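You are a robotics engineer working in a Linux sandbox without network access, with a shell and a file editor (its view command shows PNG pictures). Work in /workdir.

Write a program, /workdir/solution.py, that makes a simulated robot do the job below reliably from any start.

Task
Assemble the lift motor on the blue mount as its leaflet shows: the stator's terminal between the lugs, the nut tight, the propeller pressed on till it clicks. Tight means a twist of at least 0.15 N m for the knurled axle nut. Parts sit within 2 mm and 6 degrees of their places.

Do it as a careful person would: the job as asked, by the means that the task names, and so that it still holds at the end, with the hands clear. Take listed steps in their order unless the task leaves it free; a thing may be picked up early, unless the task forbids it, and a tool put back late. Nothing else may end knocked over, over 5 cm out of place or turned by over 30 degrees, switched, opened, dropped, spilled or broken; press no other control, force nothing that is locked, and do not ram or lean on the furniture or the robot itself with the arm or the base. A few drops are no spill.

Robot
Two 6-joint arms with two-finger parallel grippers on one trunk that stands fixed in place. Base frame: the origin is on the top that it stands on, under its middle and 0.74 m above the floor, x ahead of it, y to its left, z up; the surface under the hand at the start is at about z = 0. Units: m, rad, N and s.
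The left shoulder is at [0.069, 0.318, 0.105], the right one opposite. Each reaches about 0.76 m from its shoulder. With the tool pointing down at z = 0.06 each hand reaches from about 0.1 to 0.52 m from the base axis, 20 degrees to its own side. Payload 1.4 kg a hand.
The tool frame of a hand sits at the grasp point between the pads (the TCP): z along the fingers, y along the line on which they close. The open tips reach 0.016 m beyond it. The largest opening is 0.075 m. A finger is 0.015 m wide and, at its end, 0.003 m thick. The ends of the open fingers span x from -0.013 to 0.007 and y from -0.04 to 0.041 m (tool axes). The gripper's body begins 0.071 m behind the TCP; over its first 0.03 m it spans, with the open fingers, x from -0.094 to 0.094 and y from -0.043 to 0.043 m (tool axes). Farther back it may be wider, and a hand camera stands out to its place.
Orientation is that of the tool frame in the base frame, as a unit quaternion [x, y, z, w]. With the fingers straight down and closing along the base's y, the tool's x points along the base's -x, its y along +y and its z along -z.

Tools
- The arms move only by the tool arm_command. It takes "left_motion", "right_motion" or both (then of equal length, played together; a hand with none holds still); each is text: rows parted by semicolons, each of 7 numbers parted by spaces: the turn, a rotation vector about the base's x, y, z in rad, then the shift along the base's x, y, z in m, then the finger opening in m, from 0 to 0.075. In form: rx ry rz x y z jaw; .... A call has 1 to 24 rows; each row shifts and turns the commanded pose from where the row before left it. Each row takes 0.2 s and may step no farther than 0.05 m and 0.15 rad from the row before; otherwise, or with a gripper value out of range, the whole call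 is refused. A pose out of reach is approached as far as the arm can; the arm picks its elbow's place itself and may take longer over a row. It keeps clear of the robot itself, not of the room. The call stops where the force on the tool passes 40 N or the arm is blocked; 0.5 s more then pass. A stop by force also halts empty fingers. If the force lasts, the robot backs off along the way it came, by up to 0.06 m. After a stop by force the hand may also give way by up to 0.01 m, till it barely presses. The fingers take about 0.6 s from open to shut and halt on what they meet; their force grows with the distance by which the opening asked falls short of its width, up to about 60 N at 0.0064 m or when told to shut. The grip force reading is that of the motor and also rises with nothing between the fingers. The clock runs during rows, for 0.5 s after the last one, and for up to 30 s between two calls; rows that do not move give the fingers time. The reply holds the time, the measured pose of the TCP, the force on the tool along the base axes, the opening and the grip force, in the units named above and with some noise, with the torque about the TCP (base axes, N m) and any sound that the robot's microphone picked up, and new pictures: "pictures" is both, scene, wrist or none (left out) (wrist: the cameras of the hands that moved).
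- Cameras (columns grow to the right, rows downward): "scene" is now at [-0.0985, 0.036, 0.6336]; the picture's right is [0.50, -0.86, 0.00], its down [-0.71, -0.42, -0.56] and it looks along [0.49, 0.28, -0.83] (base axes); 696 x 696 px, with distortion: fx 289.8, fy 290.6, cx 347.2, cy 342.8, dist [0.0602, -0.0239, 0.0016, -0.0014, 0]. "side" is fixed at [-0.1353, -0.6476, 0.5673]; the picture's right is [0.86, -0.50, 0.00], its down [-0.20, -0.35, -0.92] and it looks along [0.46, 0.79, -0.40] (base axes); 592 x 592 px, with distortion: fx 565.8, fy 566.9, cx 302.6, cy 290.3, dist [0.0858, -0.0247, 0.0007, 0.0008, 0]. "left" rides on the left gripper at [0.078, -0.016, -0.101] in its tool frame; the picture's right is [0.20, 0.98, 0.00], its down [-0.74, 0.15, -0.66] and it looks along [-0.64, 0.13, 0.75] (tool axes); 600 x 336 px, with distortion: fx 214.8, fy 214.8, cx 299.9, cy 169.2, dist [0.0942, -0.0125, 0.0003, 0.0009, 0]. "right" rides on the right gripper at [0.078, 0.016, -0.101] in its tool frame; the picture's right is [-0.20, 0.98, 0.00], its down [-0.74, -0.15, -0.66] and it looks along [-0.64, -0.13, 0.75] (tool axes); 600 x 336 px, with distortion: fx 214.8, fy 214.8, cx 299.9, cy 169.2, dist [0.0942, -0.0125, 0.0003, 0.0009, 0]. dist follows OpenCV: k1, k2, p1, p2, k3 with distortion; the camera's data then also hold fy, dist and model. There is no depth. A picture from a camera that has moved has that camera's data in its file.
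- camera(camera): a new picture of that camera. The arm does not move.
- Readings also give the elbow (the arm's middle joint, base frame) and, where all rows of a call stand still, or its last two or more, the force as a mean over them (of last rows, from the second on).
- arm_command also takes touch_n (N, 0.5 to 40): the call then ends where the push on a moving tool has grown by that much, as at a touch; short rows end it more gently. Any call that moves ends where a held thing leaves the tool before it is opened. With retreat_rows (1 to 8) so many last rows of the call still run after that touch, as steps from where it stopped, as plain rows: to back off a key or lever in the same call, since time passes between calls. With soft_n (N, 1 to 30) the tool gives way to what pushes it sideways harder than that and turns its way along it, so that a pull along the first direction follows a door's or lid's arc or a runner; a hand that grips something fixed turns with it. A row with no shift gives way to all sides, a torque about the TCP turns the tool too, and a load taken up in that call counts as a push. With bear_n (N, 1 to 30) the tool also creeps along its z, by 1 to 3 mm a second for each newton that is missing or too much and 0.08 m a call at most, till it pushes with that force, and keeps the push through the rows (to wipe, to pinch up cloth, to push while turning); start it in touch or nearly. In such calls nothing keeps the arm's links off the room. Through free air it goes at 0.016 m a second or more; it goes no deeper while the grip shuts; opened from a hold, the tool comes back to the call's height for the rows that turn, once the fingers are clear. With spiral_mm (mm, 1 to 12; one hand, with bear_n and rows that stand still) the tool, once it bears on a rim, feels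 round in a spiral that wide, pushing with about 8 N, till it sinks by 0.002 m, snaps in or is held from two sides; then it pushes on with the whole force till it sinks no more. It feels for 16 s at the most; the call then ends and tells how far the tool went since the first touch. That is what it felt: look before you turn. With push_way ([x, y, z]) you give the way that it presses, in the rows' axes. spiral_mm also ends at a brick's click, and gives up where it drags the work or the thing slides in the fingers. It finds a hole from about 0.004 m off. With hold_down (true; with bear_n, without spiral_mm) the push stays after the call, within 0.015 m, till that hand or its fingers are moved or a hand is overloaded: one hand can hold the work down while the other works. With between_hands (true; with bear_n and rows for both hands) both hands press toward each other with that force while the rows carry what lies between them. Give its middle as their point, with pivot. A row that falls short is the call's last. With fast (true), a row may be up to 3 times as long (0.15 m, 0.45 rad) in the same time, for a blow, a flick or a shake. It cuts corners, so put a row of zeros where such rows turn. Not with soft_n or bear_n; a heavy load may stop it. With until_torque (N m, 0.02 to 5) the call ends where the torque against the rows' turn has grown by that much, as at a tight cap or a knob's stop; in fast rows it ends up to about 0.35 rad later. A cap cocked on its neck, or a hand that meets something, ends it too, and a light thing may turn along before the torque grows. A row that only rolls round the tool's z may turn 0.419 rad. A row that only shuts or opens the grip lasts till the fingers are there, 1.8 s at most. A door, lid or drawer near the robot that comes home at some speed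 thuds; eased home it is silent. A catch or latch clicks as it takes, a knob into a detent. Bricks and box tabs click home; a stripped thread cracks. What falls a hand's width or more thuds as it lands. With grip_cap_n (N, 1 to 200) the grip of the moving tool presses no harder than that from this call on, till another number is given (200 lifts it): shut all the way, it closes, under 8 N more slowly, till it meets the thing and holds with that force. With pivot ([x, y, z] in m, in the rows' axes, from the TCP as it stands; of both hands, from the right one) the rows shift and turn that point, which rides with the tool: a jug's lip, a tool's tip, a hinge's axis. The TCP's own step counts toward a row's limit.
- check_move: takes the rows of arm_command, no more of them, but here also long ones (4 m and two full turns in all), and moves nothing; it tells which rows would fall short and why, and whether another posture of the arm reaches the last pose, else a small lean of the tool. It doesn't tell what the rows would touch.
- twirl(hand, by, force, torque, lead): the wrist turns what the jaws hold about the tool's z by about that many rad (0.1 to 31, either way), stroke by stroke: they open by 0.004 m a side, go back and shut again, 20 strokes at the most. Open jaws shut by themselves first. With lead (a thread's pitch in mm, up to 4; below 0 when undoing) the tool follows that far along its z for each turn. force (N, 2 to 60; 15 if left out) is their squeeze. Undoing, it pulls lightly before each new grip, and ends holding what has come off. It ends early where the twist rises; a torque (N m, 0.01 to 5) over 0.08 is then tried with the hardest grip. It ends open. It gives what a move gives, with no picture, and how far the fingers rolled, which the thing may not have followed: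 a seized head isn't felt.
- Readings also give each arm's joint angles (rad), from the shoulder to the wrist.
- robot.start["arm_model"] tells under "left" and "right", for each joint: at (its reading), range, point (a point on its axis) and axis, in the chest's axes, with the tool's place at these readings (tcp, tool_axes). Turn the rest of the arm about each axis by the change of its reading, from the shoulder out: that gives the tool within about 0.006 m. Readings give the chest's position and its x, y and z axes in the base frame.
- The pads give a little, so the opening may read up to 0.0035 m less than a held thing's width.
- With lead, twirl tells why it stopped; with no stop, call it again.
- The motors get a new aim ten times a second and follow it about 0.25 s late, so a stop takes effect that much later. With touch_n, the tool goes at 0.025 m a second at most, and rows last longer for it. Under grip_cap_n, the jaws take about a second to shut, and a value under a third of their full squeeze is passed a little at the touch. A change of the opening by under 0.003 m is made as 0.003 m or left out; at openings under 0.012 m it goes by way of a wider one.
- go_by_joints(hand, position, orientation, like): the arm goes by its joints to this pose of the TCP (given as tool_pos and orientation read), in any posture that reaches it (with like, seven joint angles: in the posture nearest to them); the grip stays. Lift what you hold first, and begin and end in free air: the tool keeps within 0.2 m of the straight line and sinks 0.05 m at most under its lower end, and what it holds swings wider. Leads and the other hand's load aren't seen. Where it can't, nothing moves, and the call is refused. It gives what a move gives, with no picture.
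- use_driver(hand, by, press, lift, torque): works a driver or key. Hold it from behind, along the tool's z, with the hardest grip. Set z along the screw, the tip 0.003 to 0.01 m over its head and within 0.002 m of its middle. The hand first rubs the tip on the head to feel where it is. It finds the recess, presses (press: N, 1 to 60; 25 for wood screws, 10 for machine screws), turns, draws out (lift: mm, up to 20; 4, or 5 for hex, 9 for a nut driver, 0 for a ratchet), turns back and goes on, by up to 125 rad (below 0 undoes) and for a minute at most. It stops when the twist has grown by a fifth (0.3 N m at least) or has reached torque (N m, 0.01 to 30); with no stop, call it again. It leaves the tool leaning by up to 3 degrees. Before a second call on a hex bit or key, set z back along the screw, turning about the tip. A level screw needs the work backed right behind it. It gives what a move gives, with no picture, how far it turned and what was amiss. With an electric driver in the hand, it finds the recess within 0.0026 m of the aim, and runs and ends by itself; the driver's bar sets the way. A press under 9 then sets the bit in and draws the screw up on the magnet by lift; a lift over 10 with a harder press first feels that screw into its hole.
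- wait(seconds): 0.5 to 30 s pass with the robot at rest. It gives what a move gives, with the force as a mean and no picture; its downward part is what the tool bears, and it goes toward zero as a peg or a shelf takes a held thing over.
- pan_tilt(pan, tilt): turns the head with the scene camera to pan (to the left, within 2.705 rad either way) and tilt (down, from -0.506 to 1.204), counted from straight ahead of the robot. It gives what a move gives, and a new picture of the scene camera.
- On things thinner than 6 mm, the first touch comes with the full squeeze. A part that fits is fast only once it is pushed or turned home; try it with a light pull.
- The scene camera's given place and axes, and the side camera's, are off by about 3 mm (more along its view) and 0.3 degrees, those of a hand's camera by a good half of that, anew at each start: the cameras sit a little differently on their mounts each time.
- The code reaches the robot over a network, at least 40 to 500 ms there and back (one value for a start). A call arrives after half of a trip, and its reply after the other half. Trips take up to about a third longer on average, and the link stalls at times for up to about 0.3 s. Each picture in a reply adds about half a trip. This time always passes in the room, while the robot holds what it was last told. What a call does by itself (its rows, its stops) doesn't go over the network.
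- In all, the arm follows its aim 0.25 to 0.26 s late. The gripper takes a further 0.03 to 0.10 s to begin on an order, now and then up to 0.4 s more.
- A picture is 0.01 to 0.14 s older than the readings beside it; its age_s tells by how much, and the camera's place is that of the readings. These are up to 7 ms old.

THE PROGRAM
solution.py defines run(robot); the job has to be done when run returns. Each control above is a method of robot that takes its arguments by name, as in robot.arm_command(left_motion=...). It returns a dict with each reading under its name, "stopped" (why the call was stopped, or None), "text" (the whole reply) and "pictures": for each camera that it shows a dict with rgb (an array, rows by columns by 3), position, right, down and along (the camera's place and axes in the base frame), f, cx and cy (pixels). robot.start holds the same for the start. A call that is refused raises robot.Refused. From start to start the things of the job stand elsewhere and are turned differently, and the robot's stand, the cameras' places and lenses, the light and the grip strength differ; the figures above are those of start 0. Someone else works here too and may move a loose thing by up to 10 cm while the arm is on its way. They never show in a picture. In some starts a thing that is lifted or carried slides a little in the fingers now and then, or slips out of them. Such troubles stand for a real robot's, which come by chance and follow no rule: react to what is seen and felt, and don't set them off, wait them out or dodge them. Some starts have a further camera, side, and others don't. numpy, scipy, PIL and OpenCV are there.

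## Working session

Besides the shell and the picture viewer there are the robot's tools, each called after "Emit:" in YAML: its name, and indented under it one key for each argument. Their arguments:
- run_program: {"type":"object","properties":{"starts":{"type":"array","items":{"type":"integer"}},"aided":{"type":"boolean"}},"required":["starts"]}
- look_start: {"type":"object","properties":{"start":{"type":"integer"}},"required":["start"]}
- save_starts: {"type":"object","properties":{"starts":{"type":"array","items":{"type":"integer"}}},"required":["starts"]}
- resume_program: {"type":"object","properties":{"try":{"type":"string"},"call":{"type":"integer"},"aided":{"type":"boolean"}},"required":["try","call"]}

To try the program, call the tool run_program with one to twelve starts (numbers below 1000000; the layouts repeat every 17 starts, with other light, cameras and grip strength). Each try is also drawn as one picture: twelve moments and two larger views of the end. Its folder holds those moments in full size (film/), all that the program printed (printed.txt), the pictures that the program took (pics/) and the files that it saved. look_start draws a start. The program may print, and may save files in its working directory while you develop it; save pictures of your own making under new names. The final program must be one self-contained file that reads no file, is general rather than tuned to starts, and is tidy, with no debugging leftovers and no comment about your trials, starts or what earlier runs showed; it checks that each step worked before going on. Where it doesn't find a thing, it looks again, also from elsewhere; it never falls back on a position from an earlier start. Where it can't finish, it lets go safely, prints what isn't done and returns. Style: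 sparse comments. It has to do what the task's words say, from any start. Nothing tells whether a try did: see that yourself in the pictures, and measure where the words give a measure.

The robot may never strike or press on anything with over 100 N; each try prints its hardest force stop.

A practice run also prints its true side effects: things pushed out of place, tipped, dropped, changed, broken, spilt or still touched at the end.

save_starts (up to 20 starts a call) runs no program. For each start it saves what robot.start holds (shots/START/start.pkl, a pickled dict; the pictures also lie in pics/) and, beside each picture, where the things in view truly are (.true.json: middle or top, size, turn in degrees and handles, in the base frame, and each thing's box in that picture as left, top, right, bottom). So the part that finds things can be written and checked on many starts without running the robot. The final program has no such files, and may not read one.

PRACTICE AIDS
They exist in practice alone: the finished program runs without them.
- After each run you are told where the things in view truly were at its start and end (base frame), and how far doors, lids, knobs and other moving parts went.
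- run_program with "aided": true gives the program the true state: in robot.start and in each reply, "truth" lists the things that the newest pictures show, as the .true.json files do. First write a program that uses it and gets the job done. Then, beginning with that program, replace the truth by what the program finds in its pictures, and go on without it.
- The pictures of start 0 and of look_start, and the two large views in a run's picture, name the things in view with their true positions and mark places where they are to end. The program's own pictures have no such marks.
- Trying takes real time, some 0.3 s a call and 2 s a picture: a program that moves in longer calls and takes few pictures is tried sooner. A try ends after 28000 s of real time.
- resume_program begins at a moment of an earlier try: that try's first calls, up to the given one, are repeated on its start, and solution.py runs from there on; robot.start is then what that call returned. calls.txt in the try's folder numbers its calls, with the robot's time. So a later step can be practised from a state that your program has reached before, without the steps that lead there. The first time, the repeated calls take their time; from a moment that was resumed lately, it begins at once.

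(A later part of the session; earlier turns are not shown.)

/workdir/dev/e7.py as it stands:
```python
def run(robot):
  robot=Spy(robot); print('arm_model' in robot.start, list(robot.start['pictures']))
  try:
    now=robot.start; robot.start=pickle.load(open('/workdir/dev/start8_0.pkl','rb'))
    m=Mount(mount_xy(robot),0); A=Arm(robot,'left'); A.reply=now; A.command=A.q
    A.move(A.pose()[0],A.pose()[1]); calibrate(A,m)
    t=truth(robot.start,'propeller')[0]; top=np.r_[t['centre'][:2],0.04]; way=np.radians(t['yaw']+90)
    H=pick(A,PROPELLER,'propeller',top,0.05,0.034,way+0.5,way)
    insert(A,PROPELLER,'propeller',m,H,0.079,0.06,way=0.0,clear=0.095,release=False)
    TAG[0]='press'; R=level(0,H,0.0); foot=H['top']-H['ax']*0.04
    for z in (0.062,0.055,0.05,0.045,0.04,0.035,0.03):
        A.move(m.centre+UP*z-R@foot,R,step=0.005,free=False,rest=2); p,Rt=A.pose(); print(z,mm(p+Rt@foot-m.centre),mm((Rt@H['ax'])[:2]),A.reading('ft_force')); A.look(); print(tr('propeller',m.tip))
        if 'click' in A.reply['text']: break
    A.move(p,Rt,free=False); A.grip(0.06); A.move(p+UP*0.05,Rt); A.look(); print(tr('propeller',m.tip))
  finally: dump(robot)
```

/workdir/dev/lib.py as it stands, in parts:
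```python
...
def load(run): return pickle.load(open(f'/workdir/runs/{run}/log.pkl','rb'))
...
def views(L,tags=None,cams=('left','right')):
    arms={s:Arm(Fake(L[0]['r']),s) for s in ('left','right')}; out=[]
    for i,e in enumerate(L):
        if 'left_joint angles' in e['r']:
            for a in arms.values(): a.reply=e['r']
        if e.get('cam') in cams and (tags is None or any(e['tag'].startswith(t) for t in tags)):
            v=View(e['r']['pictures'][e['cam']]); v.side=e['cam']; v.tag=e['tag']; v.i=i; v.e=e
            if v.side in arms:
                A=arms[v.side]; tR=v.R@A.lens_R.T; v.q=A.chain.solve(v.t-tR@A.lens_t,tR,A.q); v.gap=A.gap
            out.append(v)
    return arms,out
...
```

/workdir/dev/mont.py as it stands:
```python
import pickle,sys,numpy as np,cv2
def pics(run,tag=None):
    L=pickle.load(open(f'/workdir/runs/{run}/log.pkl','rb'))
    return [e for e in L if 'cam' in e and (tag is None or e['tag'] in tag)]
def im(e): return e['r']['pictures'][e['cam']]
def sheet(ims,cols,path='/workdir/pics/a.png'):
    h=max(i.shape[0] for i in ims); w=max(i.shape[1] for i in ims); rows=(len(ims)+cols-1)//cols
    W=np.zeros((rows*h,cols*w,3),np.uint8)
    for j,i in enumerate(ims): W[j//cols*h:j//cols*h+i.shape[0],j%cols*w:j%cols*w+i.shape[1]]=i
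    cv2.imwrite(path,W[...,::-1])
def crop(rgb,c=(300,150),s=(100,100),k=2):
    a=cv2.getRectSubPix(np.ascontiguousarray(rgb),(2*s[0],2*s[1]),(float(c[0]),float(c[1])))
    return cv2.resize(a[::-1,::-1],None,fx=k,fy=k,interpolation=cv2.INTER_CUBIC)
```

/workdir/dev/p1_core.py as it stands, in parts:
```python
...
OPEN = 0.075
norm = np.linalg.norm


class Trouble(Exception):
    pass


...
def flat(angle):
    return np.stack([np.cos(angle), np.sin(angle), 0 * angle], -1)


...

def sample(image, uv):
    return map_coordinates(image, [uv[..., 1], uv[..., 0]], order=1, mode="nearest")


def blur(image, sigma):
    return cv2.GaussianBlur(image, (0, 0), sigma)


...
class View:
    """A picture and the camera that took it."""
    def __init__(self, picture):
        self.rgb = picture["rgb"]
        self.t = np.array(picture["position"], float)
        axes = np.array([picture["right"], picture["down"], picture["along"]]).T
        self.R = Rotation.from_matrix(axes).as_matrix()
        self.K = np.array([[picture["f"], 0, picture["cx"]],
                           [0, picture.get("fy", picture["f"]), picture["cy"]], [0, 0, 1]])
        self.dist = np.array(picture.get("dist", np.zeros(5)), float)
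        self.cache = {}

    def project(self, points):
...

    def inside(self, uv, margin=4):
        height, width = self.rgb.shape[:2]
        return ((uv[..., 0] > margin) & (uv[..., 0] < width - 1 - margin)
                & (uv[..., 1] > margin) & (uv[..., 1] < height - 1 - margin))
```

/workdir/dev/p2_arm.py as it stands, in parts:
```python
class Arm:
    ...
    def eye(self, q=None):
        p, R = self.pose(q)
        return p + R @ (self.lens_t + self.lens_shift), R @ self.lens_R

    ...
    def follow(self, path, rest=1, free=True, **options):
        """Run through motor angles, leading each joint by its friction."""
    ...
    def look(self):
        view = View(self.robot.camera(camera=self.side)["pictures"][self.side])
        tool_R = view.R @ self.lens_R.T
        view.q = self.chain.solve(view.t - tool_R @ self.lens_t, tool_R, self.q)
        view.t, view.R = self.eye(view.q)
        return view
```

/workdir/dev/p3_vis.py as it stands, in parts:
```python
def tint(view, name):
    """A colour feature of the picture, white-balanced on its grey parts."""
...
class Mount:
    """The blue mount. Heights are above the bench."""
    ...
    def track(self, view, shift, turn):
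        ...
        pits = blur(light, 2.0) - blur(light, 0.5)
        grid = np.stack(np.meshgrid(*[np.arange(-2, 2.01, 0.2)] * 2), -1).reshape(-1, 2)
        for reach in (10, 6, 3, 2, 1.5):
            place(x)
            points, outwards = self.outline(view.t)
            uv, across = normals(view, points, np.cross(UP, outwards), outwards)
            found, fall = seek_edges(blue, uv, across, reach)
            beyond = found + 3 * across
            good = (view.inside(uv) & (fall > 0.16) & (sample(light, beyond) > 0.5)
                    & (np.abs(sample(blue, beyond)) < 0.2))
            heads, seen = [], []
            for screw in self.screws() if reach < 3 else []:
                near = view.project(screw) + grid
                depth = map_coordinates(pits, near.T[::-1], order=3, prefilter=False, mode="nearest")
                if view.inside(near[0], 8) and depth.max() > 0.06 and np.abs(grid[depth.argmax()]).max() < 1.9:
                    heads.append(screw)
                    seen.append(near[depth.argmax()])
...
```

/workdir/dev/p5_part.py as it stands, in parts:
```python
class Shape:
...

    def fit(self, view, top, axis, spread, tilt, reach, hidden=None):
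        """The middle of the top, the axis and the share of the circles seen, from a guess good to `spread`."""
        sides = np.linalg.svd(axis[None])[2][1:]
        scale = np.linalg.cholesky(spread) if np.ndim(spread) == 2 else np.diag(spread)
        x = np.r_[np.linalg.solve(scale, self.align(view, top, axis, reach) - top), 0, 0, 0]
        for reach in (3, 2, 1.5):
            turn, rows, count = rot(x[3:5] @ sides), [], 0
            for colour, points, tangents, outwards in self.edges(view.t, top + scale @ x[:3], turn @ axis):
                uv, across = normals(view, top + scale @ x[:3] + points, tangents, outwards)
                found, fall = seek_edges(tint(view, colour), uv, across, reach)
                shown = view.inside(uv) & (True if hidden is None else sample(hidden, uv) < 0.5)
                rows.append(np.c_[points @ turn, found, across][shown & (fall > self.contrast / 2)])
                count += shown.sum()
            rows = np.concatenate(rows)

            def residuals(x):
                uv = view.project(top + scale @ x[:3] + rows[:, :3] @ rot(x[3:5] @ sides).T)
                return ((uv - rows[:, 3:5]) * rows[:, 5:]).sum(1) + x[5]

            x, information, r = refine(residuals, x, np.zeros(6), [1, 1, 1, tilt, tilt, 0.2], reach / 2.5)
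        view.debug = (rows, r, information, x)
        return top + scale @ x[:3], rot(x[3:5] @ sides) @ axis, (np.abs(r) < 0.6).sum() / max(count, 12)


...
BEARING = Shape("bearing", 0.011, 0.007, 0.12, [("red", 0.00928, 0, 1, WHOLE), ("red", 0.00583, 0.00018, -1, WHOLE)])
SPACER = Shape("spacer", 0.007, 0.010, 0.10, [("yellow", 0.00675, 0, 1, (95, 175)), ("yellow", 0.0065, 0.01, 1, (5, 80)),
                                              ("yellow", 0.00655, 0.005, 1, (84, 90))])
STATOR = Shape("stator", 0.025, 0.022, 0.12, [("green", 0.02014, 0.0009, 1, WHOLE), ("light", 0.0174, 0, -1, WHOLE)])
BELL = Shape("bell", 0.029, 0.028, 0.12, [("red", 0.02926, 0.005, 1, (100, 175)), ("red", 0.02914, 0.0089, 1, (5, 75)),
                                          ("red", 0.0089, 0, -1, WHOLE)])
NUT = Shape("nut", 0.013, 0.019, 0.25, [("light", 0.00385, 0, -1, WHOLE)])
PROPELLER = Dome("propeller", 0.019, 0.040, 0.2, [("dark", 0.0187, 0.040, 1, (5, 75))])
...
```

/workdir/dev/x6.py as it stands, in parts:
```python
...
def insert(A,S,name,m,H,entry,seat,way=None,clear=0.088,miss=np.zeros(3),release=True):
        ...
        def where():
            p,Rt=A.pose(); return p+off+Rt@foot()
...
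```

View /workdir/pics/a.png

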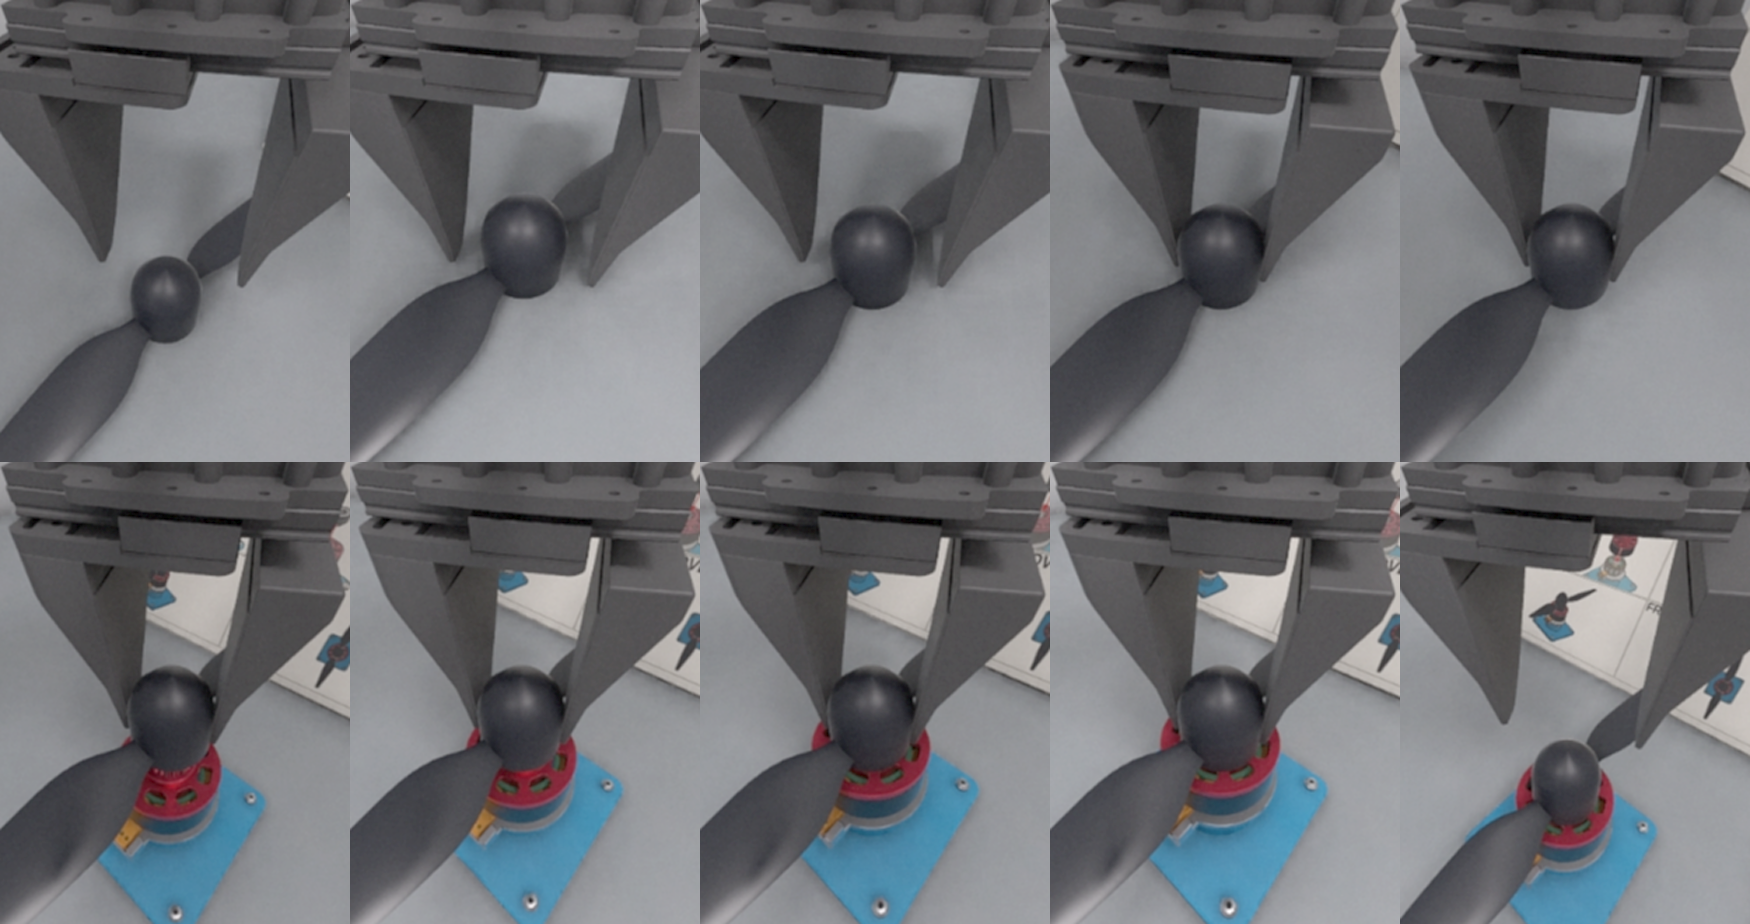

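```bash
cd /workdir
cat > /tmp/d.py <<'E'
import sys; sys.path.insert(0,'/workdir/dev')
from lib import *
import json
ims=[]
for k in range(17):
    s=pickle.load(open(f'/workdir/shots/{k}/start.pkl','rb')); v=View(s['pictures']['scene'])
    X,Y=np.meshgrid(np.arange(0.6,0.02,-0.002),np.arange(0.66,-0.34,-0.002),indexing='ij')
    uv=v.project(np.dstack([X,Y,0*X+0.02])).astype(np.float32)
    ims.append(cv2.remap(v.rgb,uv[...,0],uv[...,1],cv2.INTER_CUBIC))
sheet(ims,3,'/workdir/pics/a.png')
E
python /tmp/d.py
```

```text
(no output)
```

View /workdir/pics/a.png

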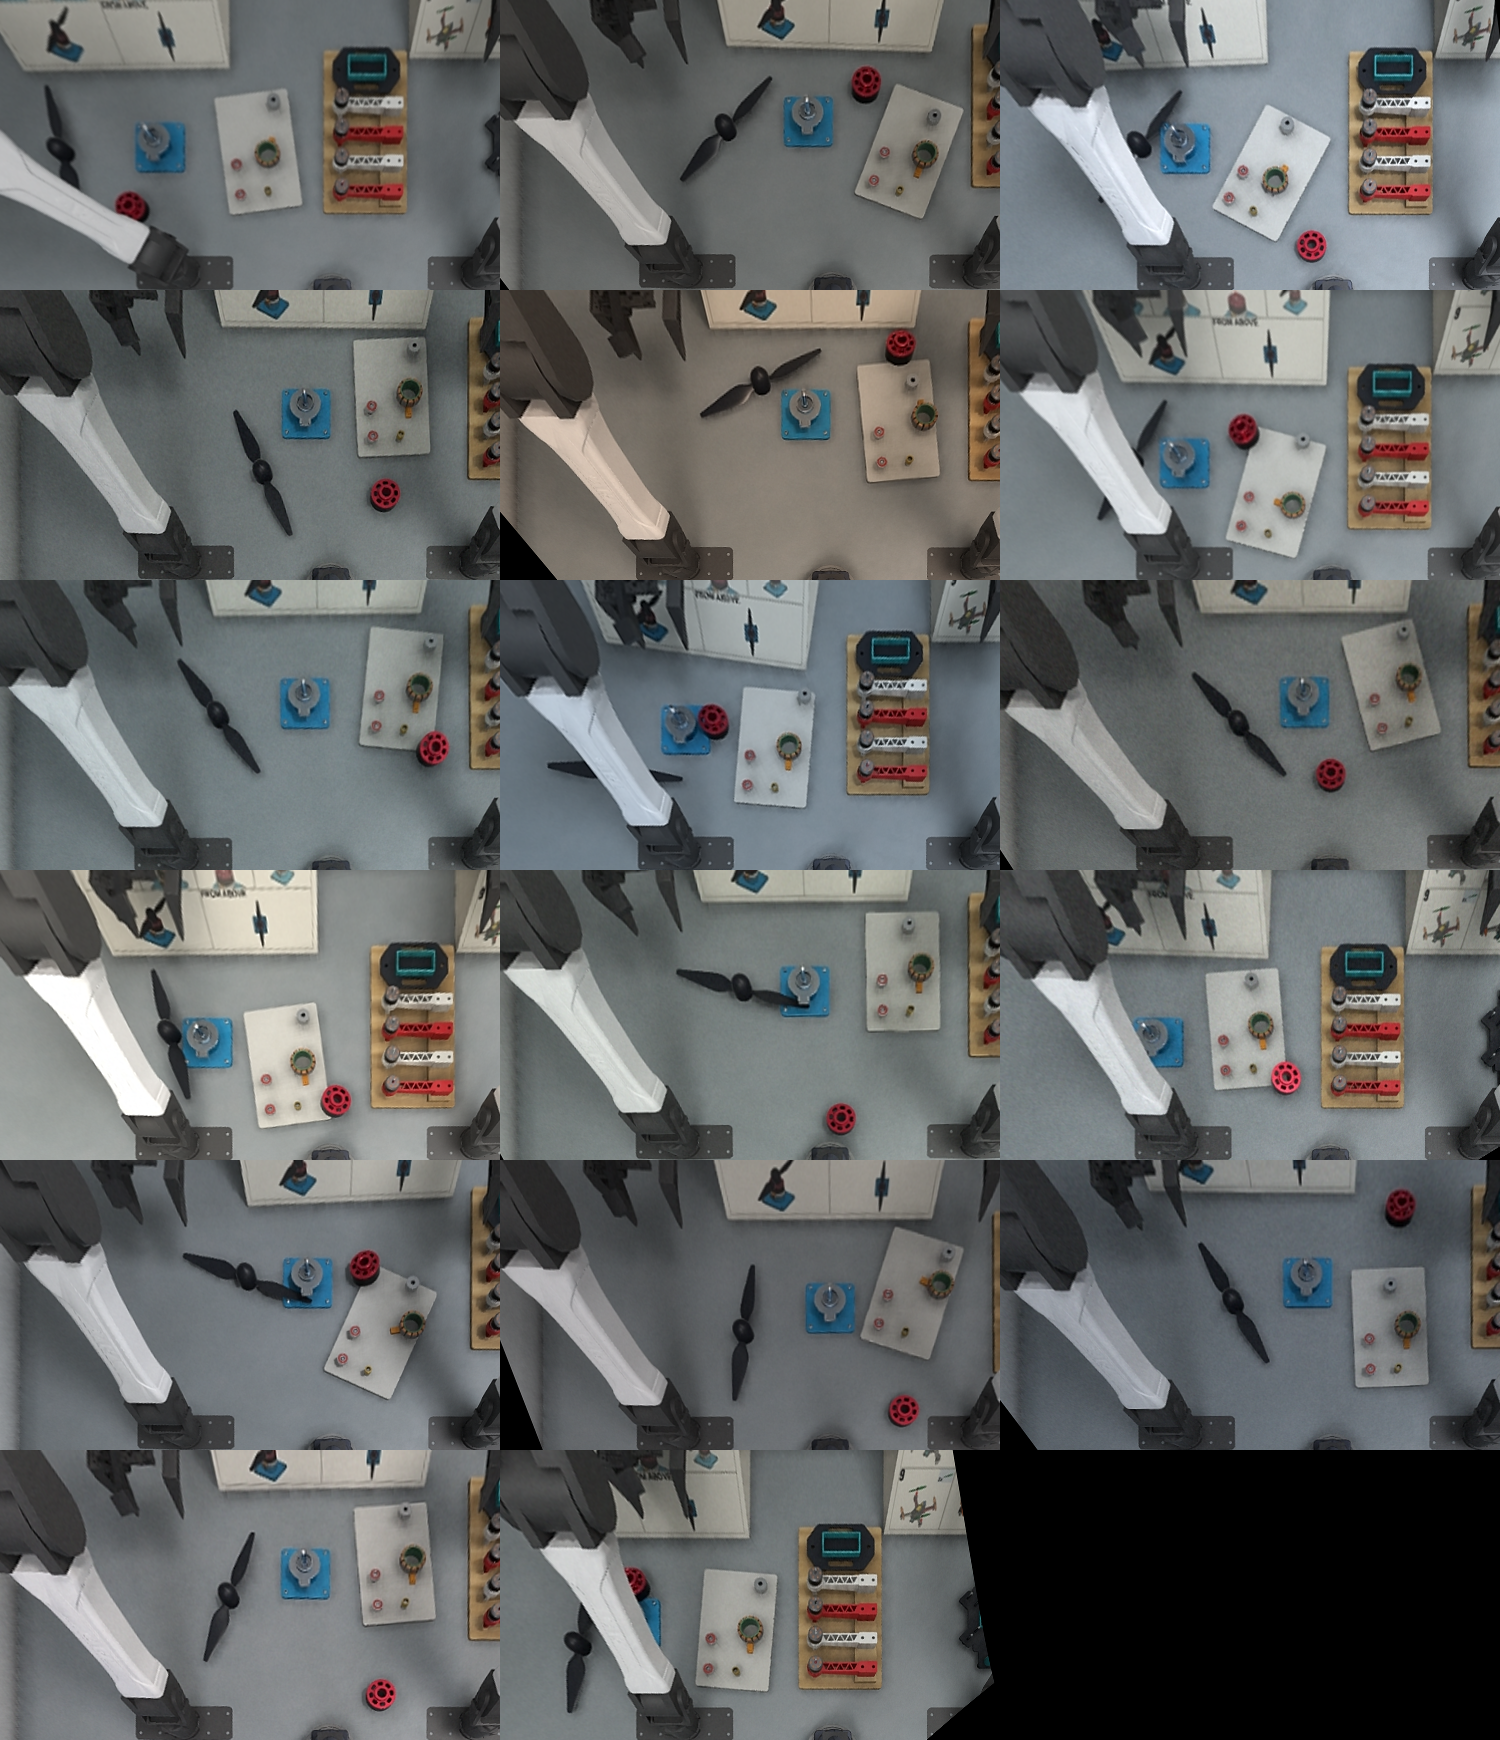

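```bash
cd /workdir/dev; cat > /tmp/d.py <<'E'
import sys; sys.path.insert(0,'/workdir/dev')
from lib import *
L=load('008_start0'); arms,V=views(L)
L2=load('006_start8'); arms2,V2=views(L2)
FINGER=np.array([(x,y,z) for z,xs,ys in ((0.016,(0.007,-0.003),(0,0.003)),(-0.015,(0.007,-0.014),(0,0.011)),(-0.055,(0.008,-0.04),(0,0.03)),(-0.072,(0.008,-0.045),(0,0.03))) for x in xs for y in ys])
ims=[]
for A,v,sh in ((arms['left'],V[0],[3.2,1.4,-0.9]),(arms['left'],[v for v in V if v.tag=='ball_lift'][0],[3.2,1.4,-0.9]),(arms2['right'],[v for v in V2 if v.tag=='far' and v.side=='right'][0],[-0.2,1.5,-0.4]),(arms2['right'],[v for v in V2 if v.tag=='finger'][0],[-0.2,1.5,-0.4])):
    v.t,v.R=A.lens_t+np.array(sh)/1000,A.lens_R; I=(255*(v.rgb/255)**0.6).astype(np.uint8); I=cv2.resize(I,None,fx=1.6,fy=1.6)
    for s in (1,-1):
        P=(FINGER+[0,v.gap/2,0])*[1,s,1]; uv=(v.project(P)+0.5)*1.6-0.5
        for k in range(4): cv2.polylines(I,[uv[k::4].round().astype(np.int32)],False,(255,255,0),1)
        for k in range(4): cv2.polylines(I,[uv[4*k:4*k+4][[0,1,3,2]].round().astype(np.int32)],True,(255,0,0),1)
    ims.append(I[::-1,::-1])
sheet(ims,2,'/workdir/pics/a.png')
E
python /tmp/d.py
```

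```text
(no output)
```

View /workdir/pics/a.png

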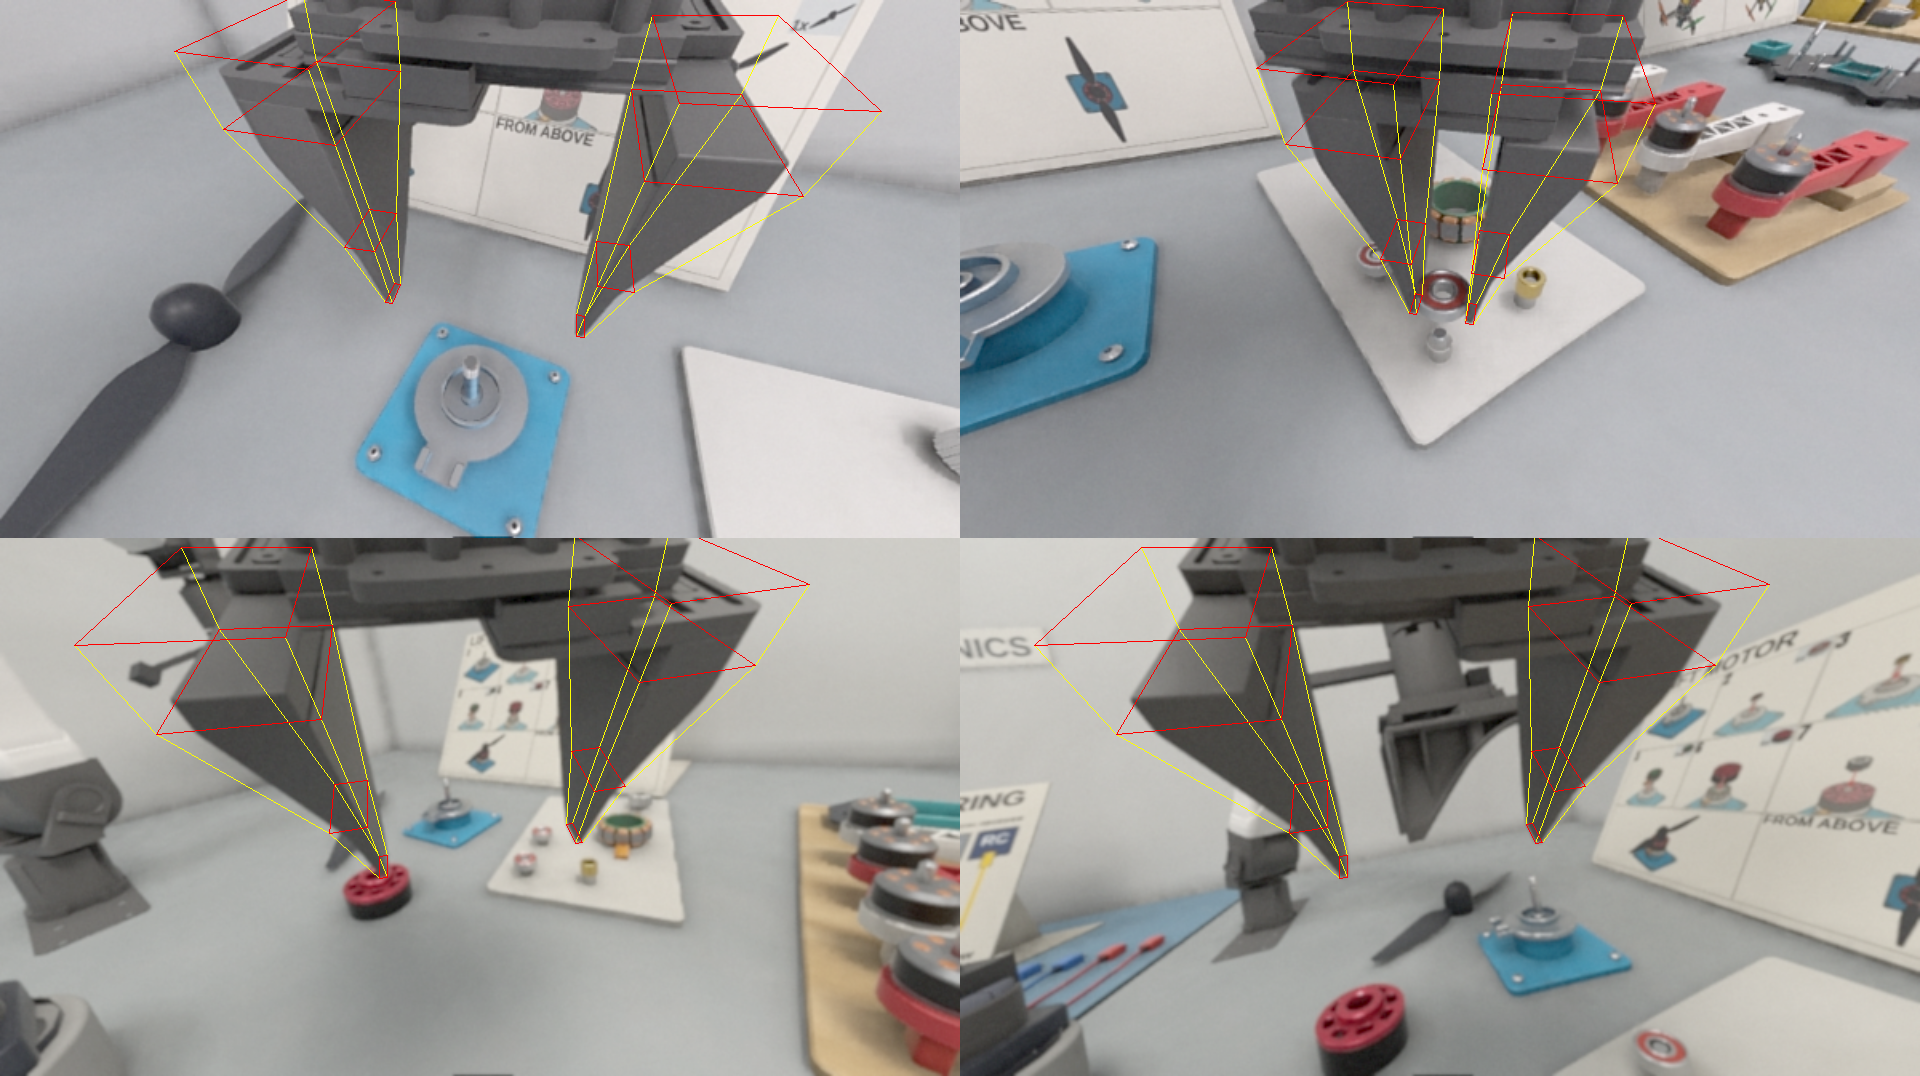

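```bash
cd /workdir/dev; python - <<'E'
s=open('p1_core.py').read()
s=s.replace('''        self.cache = {}
''','''        self.hidden = np.zeros(self.rgb.shape[:2], np.float32)
        self.cache = {}
''')
s=s.replace('''    def inside(self, uv, margin=4):
        height, width = self.rgb.shape[:2]
        return ((uv[..., 0] > margin) & (uv[..., 0] < width - 1 - margin)
                & (uv[..., 1] > margin) & (uv[..., 1] < height - 1 - margin))
''','''    def shows(self, uv, margin=4):
        height, width = self.rgb.shape[:2]
        return ((uv[..., 0] > margin) & (uv[..., 0] < width - 1 - margin) & (uv[..., 1] > margin)
                & (uv[..., 1] < height - 1 - margin) & (sample(self.hidden, uv) < 0.5))

    def hide(self, points):
        """Mark the outline of a convex body as hiding what lies behind it."""
        cv2.fillConvexPoly(self.hidden, cv2.convexHull(self.project(points).round().astype(np.int32)), 1.0)
''')
s=s.replace('''class Trouble(''','''# A finger's corners in tool axes, with y counted outward from its pad.
FINGER = np.array([(x, y, z) for z, back, thick in ((0.0165, -0.004, 0.003), (-0.015, -0.022, 0.010),
                                                    (-0.052, -0.042, 0.027), (-0.075, -0.06, 0.027))
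                   for x in (0.0075, back) for y in (0, thick)])


class Trouble(''').replace("norm = np.linalg.norm\n\n\n# A finger","norm = np.linalg.norm\n# A finger")
s=s.replace('''def sample(''','''def fingers(gap):
    return [(FINGER + [0, gap / 2, 0]) * [1, side, 1] for side in (1, -1)]


def sample(''')
open('p1_core.py','w').write(s)
s=open('p2_arm.py').read()
s=s.replace('''        view.t, view.R = self.eye(view.q)
        return view''','''        return self.mask(view)

    def mask(self, view):
        view.t, view.R = self.lens_t + self.lens_shift, self.lens_R
        pair = fingers(self.gap)
        for body in pair + [np.array([(x, y, z) for x in (0.01, -0.05) for y in (-0.045, 0.045) for z in (-0.06, -0.1)])]:
            view.hide(body)
        view.t, view.R = self.eye(view.q)
        return view''')
open('p2_arm.py','w').write(s)
for f in ('p3_vis.py','p5_part.py'):
    s=open(f).read().replace('view.inside(','view.shows(').replace(' & (True if hidden is None else sample(hidden, uv) < 0.5)','').replace(', hidden=None','')
    open(f,'w').write(s)
s=open('lib.py').read()
s=s.replace("v.gap=A.gap\n","v.gap=A.gap; v.A=A; cal=e.get('cal')\n            if v.side in arms:\n                if cal: A.errors,A.lens_shift=cal\n                A.mask(v)\n")
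open('lib.py','w').write(s)
E
cat > p6_spot.py <<'E'


CELL = 0.002
BENCH = np.stack(np.meshgrid(np.arange(-0.04, 0.66, CELL), np.arange(-0.52, 0.76, CELL), indexing="ij"), -1)


def overhead(view, height):
    """Colour features on a level plane, as if seen from above. Bare bench and board read zero."""
    if height not in view.cache:
        uv = view.project(np.dstack([BENCH, np.full(BENCH.shape[:2], height)]))
        shown = view.shows(uv).astype(np.float32)
        tint(view, "light")
        r, g, b = np.moveaxis(cv2.remap(view.cache["rgb"], uv.astype(np.float32), None, cv2.INTER_LINEAR), 2, 0)
        level = (r + g + b) / 3
        coarse = np.clip(np.where(shown, level, 1) * 100, 0, 255).astype(np.uint8)[::2, ::2]
        ground = cv2.resize(cv2.medianBlur(coarse, 25), level.shape[::-1]) / np.float32(100) + 0.1
        logs = np.log(blur(level, 0.6) + 0.15)
        edges = np.hypot(*np.gradient(logs)) * cv2.erode(shown, np.ones((5, 5)))
        features = {"red": (r - g) / (level + 0.2), "yellow": (g - b) / (level + 0.2),
                    "dark": np.clip(1.6 - 2 * (level + 0.1) / ground, 0, 0.7), "busy": np.minimum(4 * edges, 0.5)}
        view.cache[height] = {name: image * shown for name, image in features.items()}
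    return view.cache[height]


def match(features, template, window, floor=0.15):
    """How much each place looks like the template, from 0 to 1."""
    def spread(image, kernel):
        return cv2.filter2D(image, -1, kernel.astype(np.float32), borderType=cv2.BORDER_CONSTANT)

    power = sum((image ** 2).sum() for image in template.values())
    product = sum(spread(features[name], image) for name, image in template.items())
    energy = np.maximum(spread(sum(features[name] ** 2 for name in template), window), 0)
    return product / np.sqrt((energy + floor * power) * power)


def patch(radius):
    """Forward and leftward distances on a square of cells."""
    n = int(radius / CELL)
    return np.mgrid[-n:n + 1, -n:n + 1] * CELL


def peaks(score, least, count=4):
    rows, columns = np.nonzero((score > least) & (score == cv2.dilate(score, np.ones((13, 13)))))
    return sorted(zip(score[rows, columns], rows, columns), reverse=True)[:count]


def spot_round(view, shape, allowed):
    """Places that look like the part, best first, as (score, top, None)."""
    radii = np.hypot(*patch(shape.radius + 0.012))
    template = {name: blur(sum(level * ((inner <= radii) & (radii < outer)) for inner, outer, level in rings) + 0 * radii, 0.8)
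                for name, rings in shape.looks.items()}
    height = shape.height + shape.stand
    score = match(overhead(view, height - shape.sunk), template, radii < shape.radius + 0.012) * allowed
    return [(s, np.r_[BENCH[i, j], height], None) for s, i, j in peaks(score, 0.4)]


def spot_propeller(view, allowed):
    """Places that look like the propeller, best first, as (score, top, direction of the blades)."""
    dark = {"dark": cv2.resize(overhead(view, 0.012)["dark"], None, fx=0.5, fy=0.5, interpolation=cv2.INTER_AREA)}
    x, y = patch(0.08) * 2
    angles, scores = np.radians(np.arange(0, 180, 5)), []
    for angle in angles:
        along, across = np.abs(x * np.cos(angle) + y * np.sin(angle)), np.abs(y * np.cos(angle) - x * np.sin(angle))
        width = np.interp(along, [0, 0.012, 0.022, 0.05, 0.08, 0.14], [0.02, 0.018, 0.009, 0.016, 0.014, 0.004])
        body = 0.6 * np.clip((width - across) / 0.006 + 0.5, 0, 1) * (along < 0.14)
        scores.append(match(dark, {"dark": body}, (across < 0.036) & (along < 0.16)))
    score = np.max(scores, 0) * allowed[::2, ::2]
    return [(s, np.r_[BENCH[2 * i, 2 * j] + CELL / 2, 0.04], angles[np.argmax([one[i, j] for one in scores])])
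            for s, i, j in peaks(score, 0.4)]


def spot_mount(view, allowed):
    """The best match of the blue plate, as (score, mount)."""
    x, y = patch(0.09)
    best = (0, None)
    for yaw in np.radians(np.arange(-44, 46, 2)):
        reach = np.maximum(np.abs(x * np.cos(yaw) + y * np.sin(yaw)), np.abs(y * np.cos(yaw) - x * np.sin(yaw)))
        plate = np.clip((Mount.HALF - reach) / CELL + 0.5, 0, 1) * (np.hypot(x, y) > 0.04)
        window = (reach < 0.065) & (np.hypot(x, y) > 0.04)
        score = match(overhead(view, 0.005), {"red": -0.55 * plate, "yellow": -0.3 * plate}, window) * allowed
        if score.max() > best[0]:
            best = (score.max(), Mount(BENCH.reshape(-1, 2)[score.argmax()], yaw))
    return best
E
cat > /tmp/d.py <<'E'
import sys; sys.path.insert(0,'/workdir/dev')
from lib import *
import json,glob
# mean radial profiles of the features round each part
acc={}
for k in range(17):
    s=pickle.load(open(f'/workdir/shots/{k}/start.pkl','rb')); v=View(s['pictures']['scene'])
    T=json.load(open(f'/workdir/shots/{k}/pics/000_scene.true.json'))['things']
    for t in T:
        for n,sunk in (('ball',0.0),('spacer',0.004),('stator',0.002),('nut',0.006),('rotor bell',0.005)):
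            if n in t['name']:
                c=np.array(t['centre'][:2]); h={'ball':0.025,'spacer':0.028,'stator':0.03,'nut':0.027,'rotor bell':0.028}[n]
                if n=='stator': c=c-flat(np.radians(t['yaw']-90))[:2]*0.008
                F=overhead(v,h-sunk); r=norm(BENCH-c,axis=-1); b=(r/0.002).astype(int); m=b<20
                acc.setdefault(n,[]).append([np.bincount(b[m],F[f][m],20)/np.maximum(np.bincount(b[m],None,20),1) for f in ('red','yellow','dark','busy')])
for n,a in acc.items(): print(n); print(np.median(a,0).round(2))
v=View(pickle.load(open(f'/workdir/shots/1/start.pkl','rb'))['pictures']['scene']); F=overhead(v,0.005); i,j=int((0.325+0.04)/CELL),int((0.02+0.52)/CELL); print({f:F[f][i,j] for f in F})
E
python /tmp/d.py
```

```text
ball
[[0.17 0.22 0.28 0.29 0.24 0.16 0.09 0.04 0.02 0.02 0.02 0.02 0.02 0.02 0.01 0.01 0.01 0.01 0.01 0.01]
 [0.   0.01 0.01 0.01 0.02 0.02 0.02 0.03 0.03 0.03 0.03 0.03 0.03 0.03 0.02 0.02 0.02 0.02 0.02 0.02]
 [0.2  0.15 0.16 0.16 0.11 0.07 0.02 0.01 0.   0.   0.   0.   0.   0.   0.   0.   0.   0.   0.   0.  ]
 [0.25 0.23 0.25 0.3  0.34 0.3  0.23 0.15 0.11 0.1  0.09 0.08 0.08 0.09 0.09 0.09 0.09 0.09 0.1  0.11]]
spacer
[[0.09 0.1  0.09 0.07 0.06 0.04 0.03 0.02 0.02 0.02 0.02 0.02 0.02 0.02 0.02 0.02 0.02 0.02 0.02 0.02]
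 [0.21 0.21 0.19 0.16 0.12 0.07 0.05 0.03 0.03 0.03 0.03 0.03 0.03 0.03 0.03 0.03 0.03 0.03 0.03 0.03]
 [0.4  0.46 0.32 0.22 0.13 0.08 0.04 0.01 0.   0.   0.   0.   0.   0.   0.   0.   0.   0.   0.   0.  ]
 [0.41 0.42 0.41 0.39 0.35 0.26 0.18 0.14 0.09 0.06 0.05 0.04 0.04 0.04 0.03 0.04 0.04 0.07 0.09 0.12]]
stator
[[-0.03 -0.03 -0.06 -0.08 -0.11 -0.11 -0.11 -0.11 -0.06  0.01  0.08  0.12  0.12  0.1   0.06  0.05  0.04  0.04  0.04  0.04]
 [ 0.04  0.05  0.06  0.08  0.09  0.1   0.12  0.14  0.16  0.17  0.17  0.14  0.11  0.08  0.05  0.05  0.04  0.04  0.04  0.04]
 [ 0.43  0.44  0.48  0.51  0.53  0.54  0.55  0.53  0.43  0.33  0.26  0.2   0.17  0.17  0.15  0.12  0.06  0.03  0.02  0.02]
 [ 0.31  0.29  0.29  0.25  0.22  0.22  0.25  0.32  0.34  0.38  0.42  0.41  0.35  0.29  0.23  0.2   0.19  0.16  0.14  0.13]]
rotor bell
[[ 0.6   0.66  0.75  0.9   0.95  0.98  0.98  0.98  0.97  0.95  0.94  0.89  0.81  0.65  0.49  0.29  0.13  0.03 -0.   -0.01]
 [-0.06 -0.07 -0.07 -0.1  -0.11 -0.12 -0.12 -0.12 -0.11 -0.11 -0.11 -0.11 -0.1  -0.09 -0.07 -0.04 -0.03 -0.02 -0.01 -0.01]
 [ 0.7   0.68  0.58  0.54  0.41  0.37  0.34  0.33  0.42  0.48  0.42  0.36  0.26  0.17  0.16  0.18  0.19  0.17  0.13  0.1 ]
 [ 0.5   0.42  0.4   0.43  0.41  0.39  0.4   0.4   0.42  0.43  0.44  0.42  0.4   0.39  0.37  0.3   0.23  0.21  0.19  0.16]]
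nut
[[-0.   -0.01 -0.01 -0.   -0.    0.    0.01  0.01  0.01  0.01  0.01  0.01  0.01  0.01  0.01  0.01  0.    0.   -0.   -0.  ]
 [-0.   -0.   -0.   -0.    0.    0.01  0.01  0.02  0.02  0.02  0.02  0.02  0.02  0.02  0.01  0.01  0.01  0.01  0.01  0.01]
 [ 0.11  0.21  0.15  0.1   0.04  0.03  0.05  0.05  0.03  0.01  0.    0.    0.    0.    0.    0.    0.    0.    0.    0.  ]
 [ 0.5   0.42  0.34  0.29  0.27  0.24  0.21  0.19  0.18  0.17  0.15  0.15  0.12  0.11  0.1   0.09  0.1   0.09  0.08  0.08]]
{'red': np.float32(-0.49727064), 'yellow': np.float32(-0.2721943), 'dark': np.float32(0.0), 'busy': np.float32(0.011909723)}
```

```bash
cd /workdir/dev; python - <<'E'
s=open('p6_spot.py').read()
s=s.replace('''    template = {name: blur(sum(level * ((inner <= radii) & (radii < outer)) for inner, outer, level in rings) + 0 * radii, 0.8)
                for name, rings in shape.looks.items()}
    height = shape.height + shape.stand
    score = match(overhead(view, height - shape.sunk), template, radii < shape.radius + 0.012) * allowed
    return [(s, np.r_[BENCH[i, j], height], None) for s, i, j in peaks(score, 0.4)]
''','''    height, marks, levels = LOOKS[shape.name]
    template = {name: np.interp(radii * 1000, marks, level) for name, level in levels.items()}
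    score = match(overhead(view, height), template, radii < shape.radius + 0.014) * allowed
    return [(s, np.r_[BENCH[i, j], height], None) for s, i, j in peaks(score, 0.4)]
''').replace("patch(shape.radius + 0.012)","patch(shape.radius + 0.014)")
s=s.replace('''

def overhead(''','''# For each part: the height at which it is sought, radii in mm, and the features' levels at those radii.
LOOKS = {
    "bearing": (0.024, [0, 7, 10, 14], {"red": [0.15, 0.35, 0.2, 0], "yellow": [0, 0.02, 0.02, 0]}),
    "spacer": (0.024, [0, 7, 11], {"red": [0.1, 0.07, 0], "yellow": [0.25, 0.2, 0]}),
    "stator": (0.028, [0, 15, 19, 23, 30], {"red": [-0.06, -0.14, 0, 0.17, 0], "yellow": [0.03, 0.14, 0.17, 0.16, 0]}),
    "bell": (0.023, [0, 8, 23, 34], {"red": [0.65, 0.95, 0.95, 0], "yellow": [-0.06, -0.11, -0.11, 0]}),
    "nut": (0.021, [0, 8, 17, 23], {"busy": [0.45, 0.27, 0.18, 0], "red": [0] * 4, "yellow": [0] * 4}),
}


def overhead(''')
open('p6_spot.py','w').write(s)
E
cat > /tmp/d.py <<'E'
import sys; sys.path.insert(0,'/workdir/dev')
from lib import *
import json,glob
allowed=(np.minimum(norm(BENCH-[0.06,0.3],axis=-1),norm(BENCH-[0.06,-0.3],axis=-1))<0.53)&(BENCH[...,0]>0.04)
for k in range(17):
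    s=pickle.load(open(f'/workdir/shots/{k}/start.pkl','rb')); v=View(s['pictures']['scene'])
    T=sum([json.load(open(f))['things'] for f in glob.glob(f'/workdir/shots/{k}/pics/*.true.json')],[]); o=''; t0=time.time()
    for n,S in (('ball',BEARING),('spacer',SPACER),('stator',STATOR),('rotor bell',BELL),('nut',NUT),('spinner',PROPELLER)):
        C=[np.array(t['centre'][:2]) for t in T if n in t['name']]
        R=spot_propeller(v,allowed) if S is PROPELLER else spot_round(v,S,allowed)
        o+=' | '+S.name[:4]+' '+' '.join(('*' if C and min(norm(c-top[:2]) for c in C)<0.02 else '')+'%d'%(sc*100) for sc,top,_ in R)
    t1=time.time(); sc,m=spot_mount(v,allowed); print(k,o,'M %.2f'%sc,m.centre[:2],round(np.degrees(m.yaw)),'%.1f %.1f'%(t1-t0,time.time()-t1))
E
python /tmp/d.py
```

```text
0  | bear *89 *87 66 65 | spac *83 78 70 66 | stat *81 48 47 43 | bell *89 77 74 69 | nut *79 77 77 76 | prop *77 54 54 53 M 0.80 [0.316 0.348] 0 0.5 1.2
1  | bear *88 *86 73 73 | spac *86 74 66 60 | stat *75 43 43 43 | bell *93 78 72 70 | nut *80 77 77 76 | prop *83 54 52 48 M 0.84 [0.368 0.046] 0 0.4 1.2
2  | bear *91 *90 68 66 | spac *85 71 68 67 | stat *76 46 45 44 | bell *90 77 74 69 | nut 83 80 76 76 | prop *60 57 55 51 M 0.82 [0.314 0.298] 0 0.4 1.2
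3  | bear *90 *89 73 73 | spac *87 76 66 61 | stat *78 44 43 42 | bell *92 78 72 71 | nut 77 76 75 75 | prop *91 59 52 51 M 0.85 [0.364 0.05 ] 0 0.4 1.1
4  | bear *87 *86 71 71 | spac *87 63 60 59 | stat *82 45 45 40 | bell *91 77 70 68 | nut *78 78 76 76 | prop *83 50 48 47 M 0.85 [0.362 0.05 ] 0 0.4 1.2
5  | bear *92 *90 75 67 | spac *82 74 69 67 | stat *74 48 46 45 | bell *92 76 73 68 | nut 77 77 77 *76 | prop 64 *60 55 55 M 0.82 [0.264 0.298] 0 0.4 1.2
6  | bear *88 *87 73 71 | spac *87 75 66 60 | stat *77 45 44 41 | bell *91 78 73 70 | nut 78 *76 76 75 | prop *92 58 54 48 M 0.83 [0.364 0.052] 0 0.4 1.2
7  | bear *90 *90 67 66 | spac *83 82 74 67 | stat *70 47 46 44 | bell *88 77 74 69 | nut 77 76 76 76 | prop 59 *58 53 53 M 0.51 [0.312 0.316] 8 0.4 1.2
8  | bear *87 *84 71 71 | spac *84 74 66 60 | stat *74 45 44 40 | bell *92 77 73 47 | nut *77 76 75 75 | prop *88 60 47 46 M 0.83 [0.368 0.054] 0 0.4 1.2
9  | bear *90 *90 68 67 | spac *84 75 73 66 | stat *70 46 45 44 | bell *91 76 72 67 | nut *81 77 77 75 | prop *88 61 57 56 M 0.82 [0.264 0.252] 0 0.4 1.1
10  | bear *89 *86 72 72 | spac *86 75 66 60 | stat *78 45 44 44 | bell *91 78 72 71 | nut *80 78 77 76 | prop *88 54 47 46 M 0.80 [0.368 0.052] 0 0.4 1.0
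11  | bear *92 *90 67 66 | spac *85 73 67 66 | stat *70 46 44 44 | bell *91 75 71 67 | nut 76 76 76 75 | prop 66 62 53 50 M 0.66 [0.266 0.35 ] 0 0.4 1.1
12  | bear *88 *88 71 70 | spac *87 75 66 60 | stat *70 44 43 42 | bell *92 77 73 70 | nut 80 *80 78 77 | prop *88 56 53 51 M 0.80 [0.366 0.046] 0 0.4 1.1
13  | bear *88 *87 81 73 | spac *84 73 67 61 | stat *72 44 44 43 | bell *93 69 49 45 | nut 77 *76 75 74 | prop *85 61 53 50 M 0.84 [0.314 0.   ] 0 0.4 1.0
14  | bear *89 *89 73 72 | spac *85 71 64 61 | stat *71 44 43 | bell *92 77 71 71 | nut *81 77 76 76 | prop *92 53 52 49 M 0.84 [0.366 0.046] 0 0.4 1.0
15  | bear *87 *85 72 71 | spac *84 76 66 61 | stat *76 44 44 43 | bell *91 77 71 69 | nut 77 76 75 *75 | prop *89 52 51 47 M 0.84 [0.364 0.052] 0 0.4 1.0
16  | bear *92 *91 69 66 | spac *86 76 66 66 | stat *71 45 45 43 | bell 75 *73 71 68 | nut *78 77 76 75 | prop *78 76 72 55 M 0.49 [0.28  0.326] 22 0.4 1.1
```

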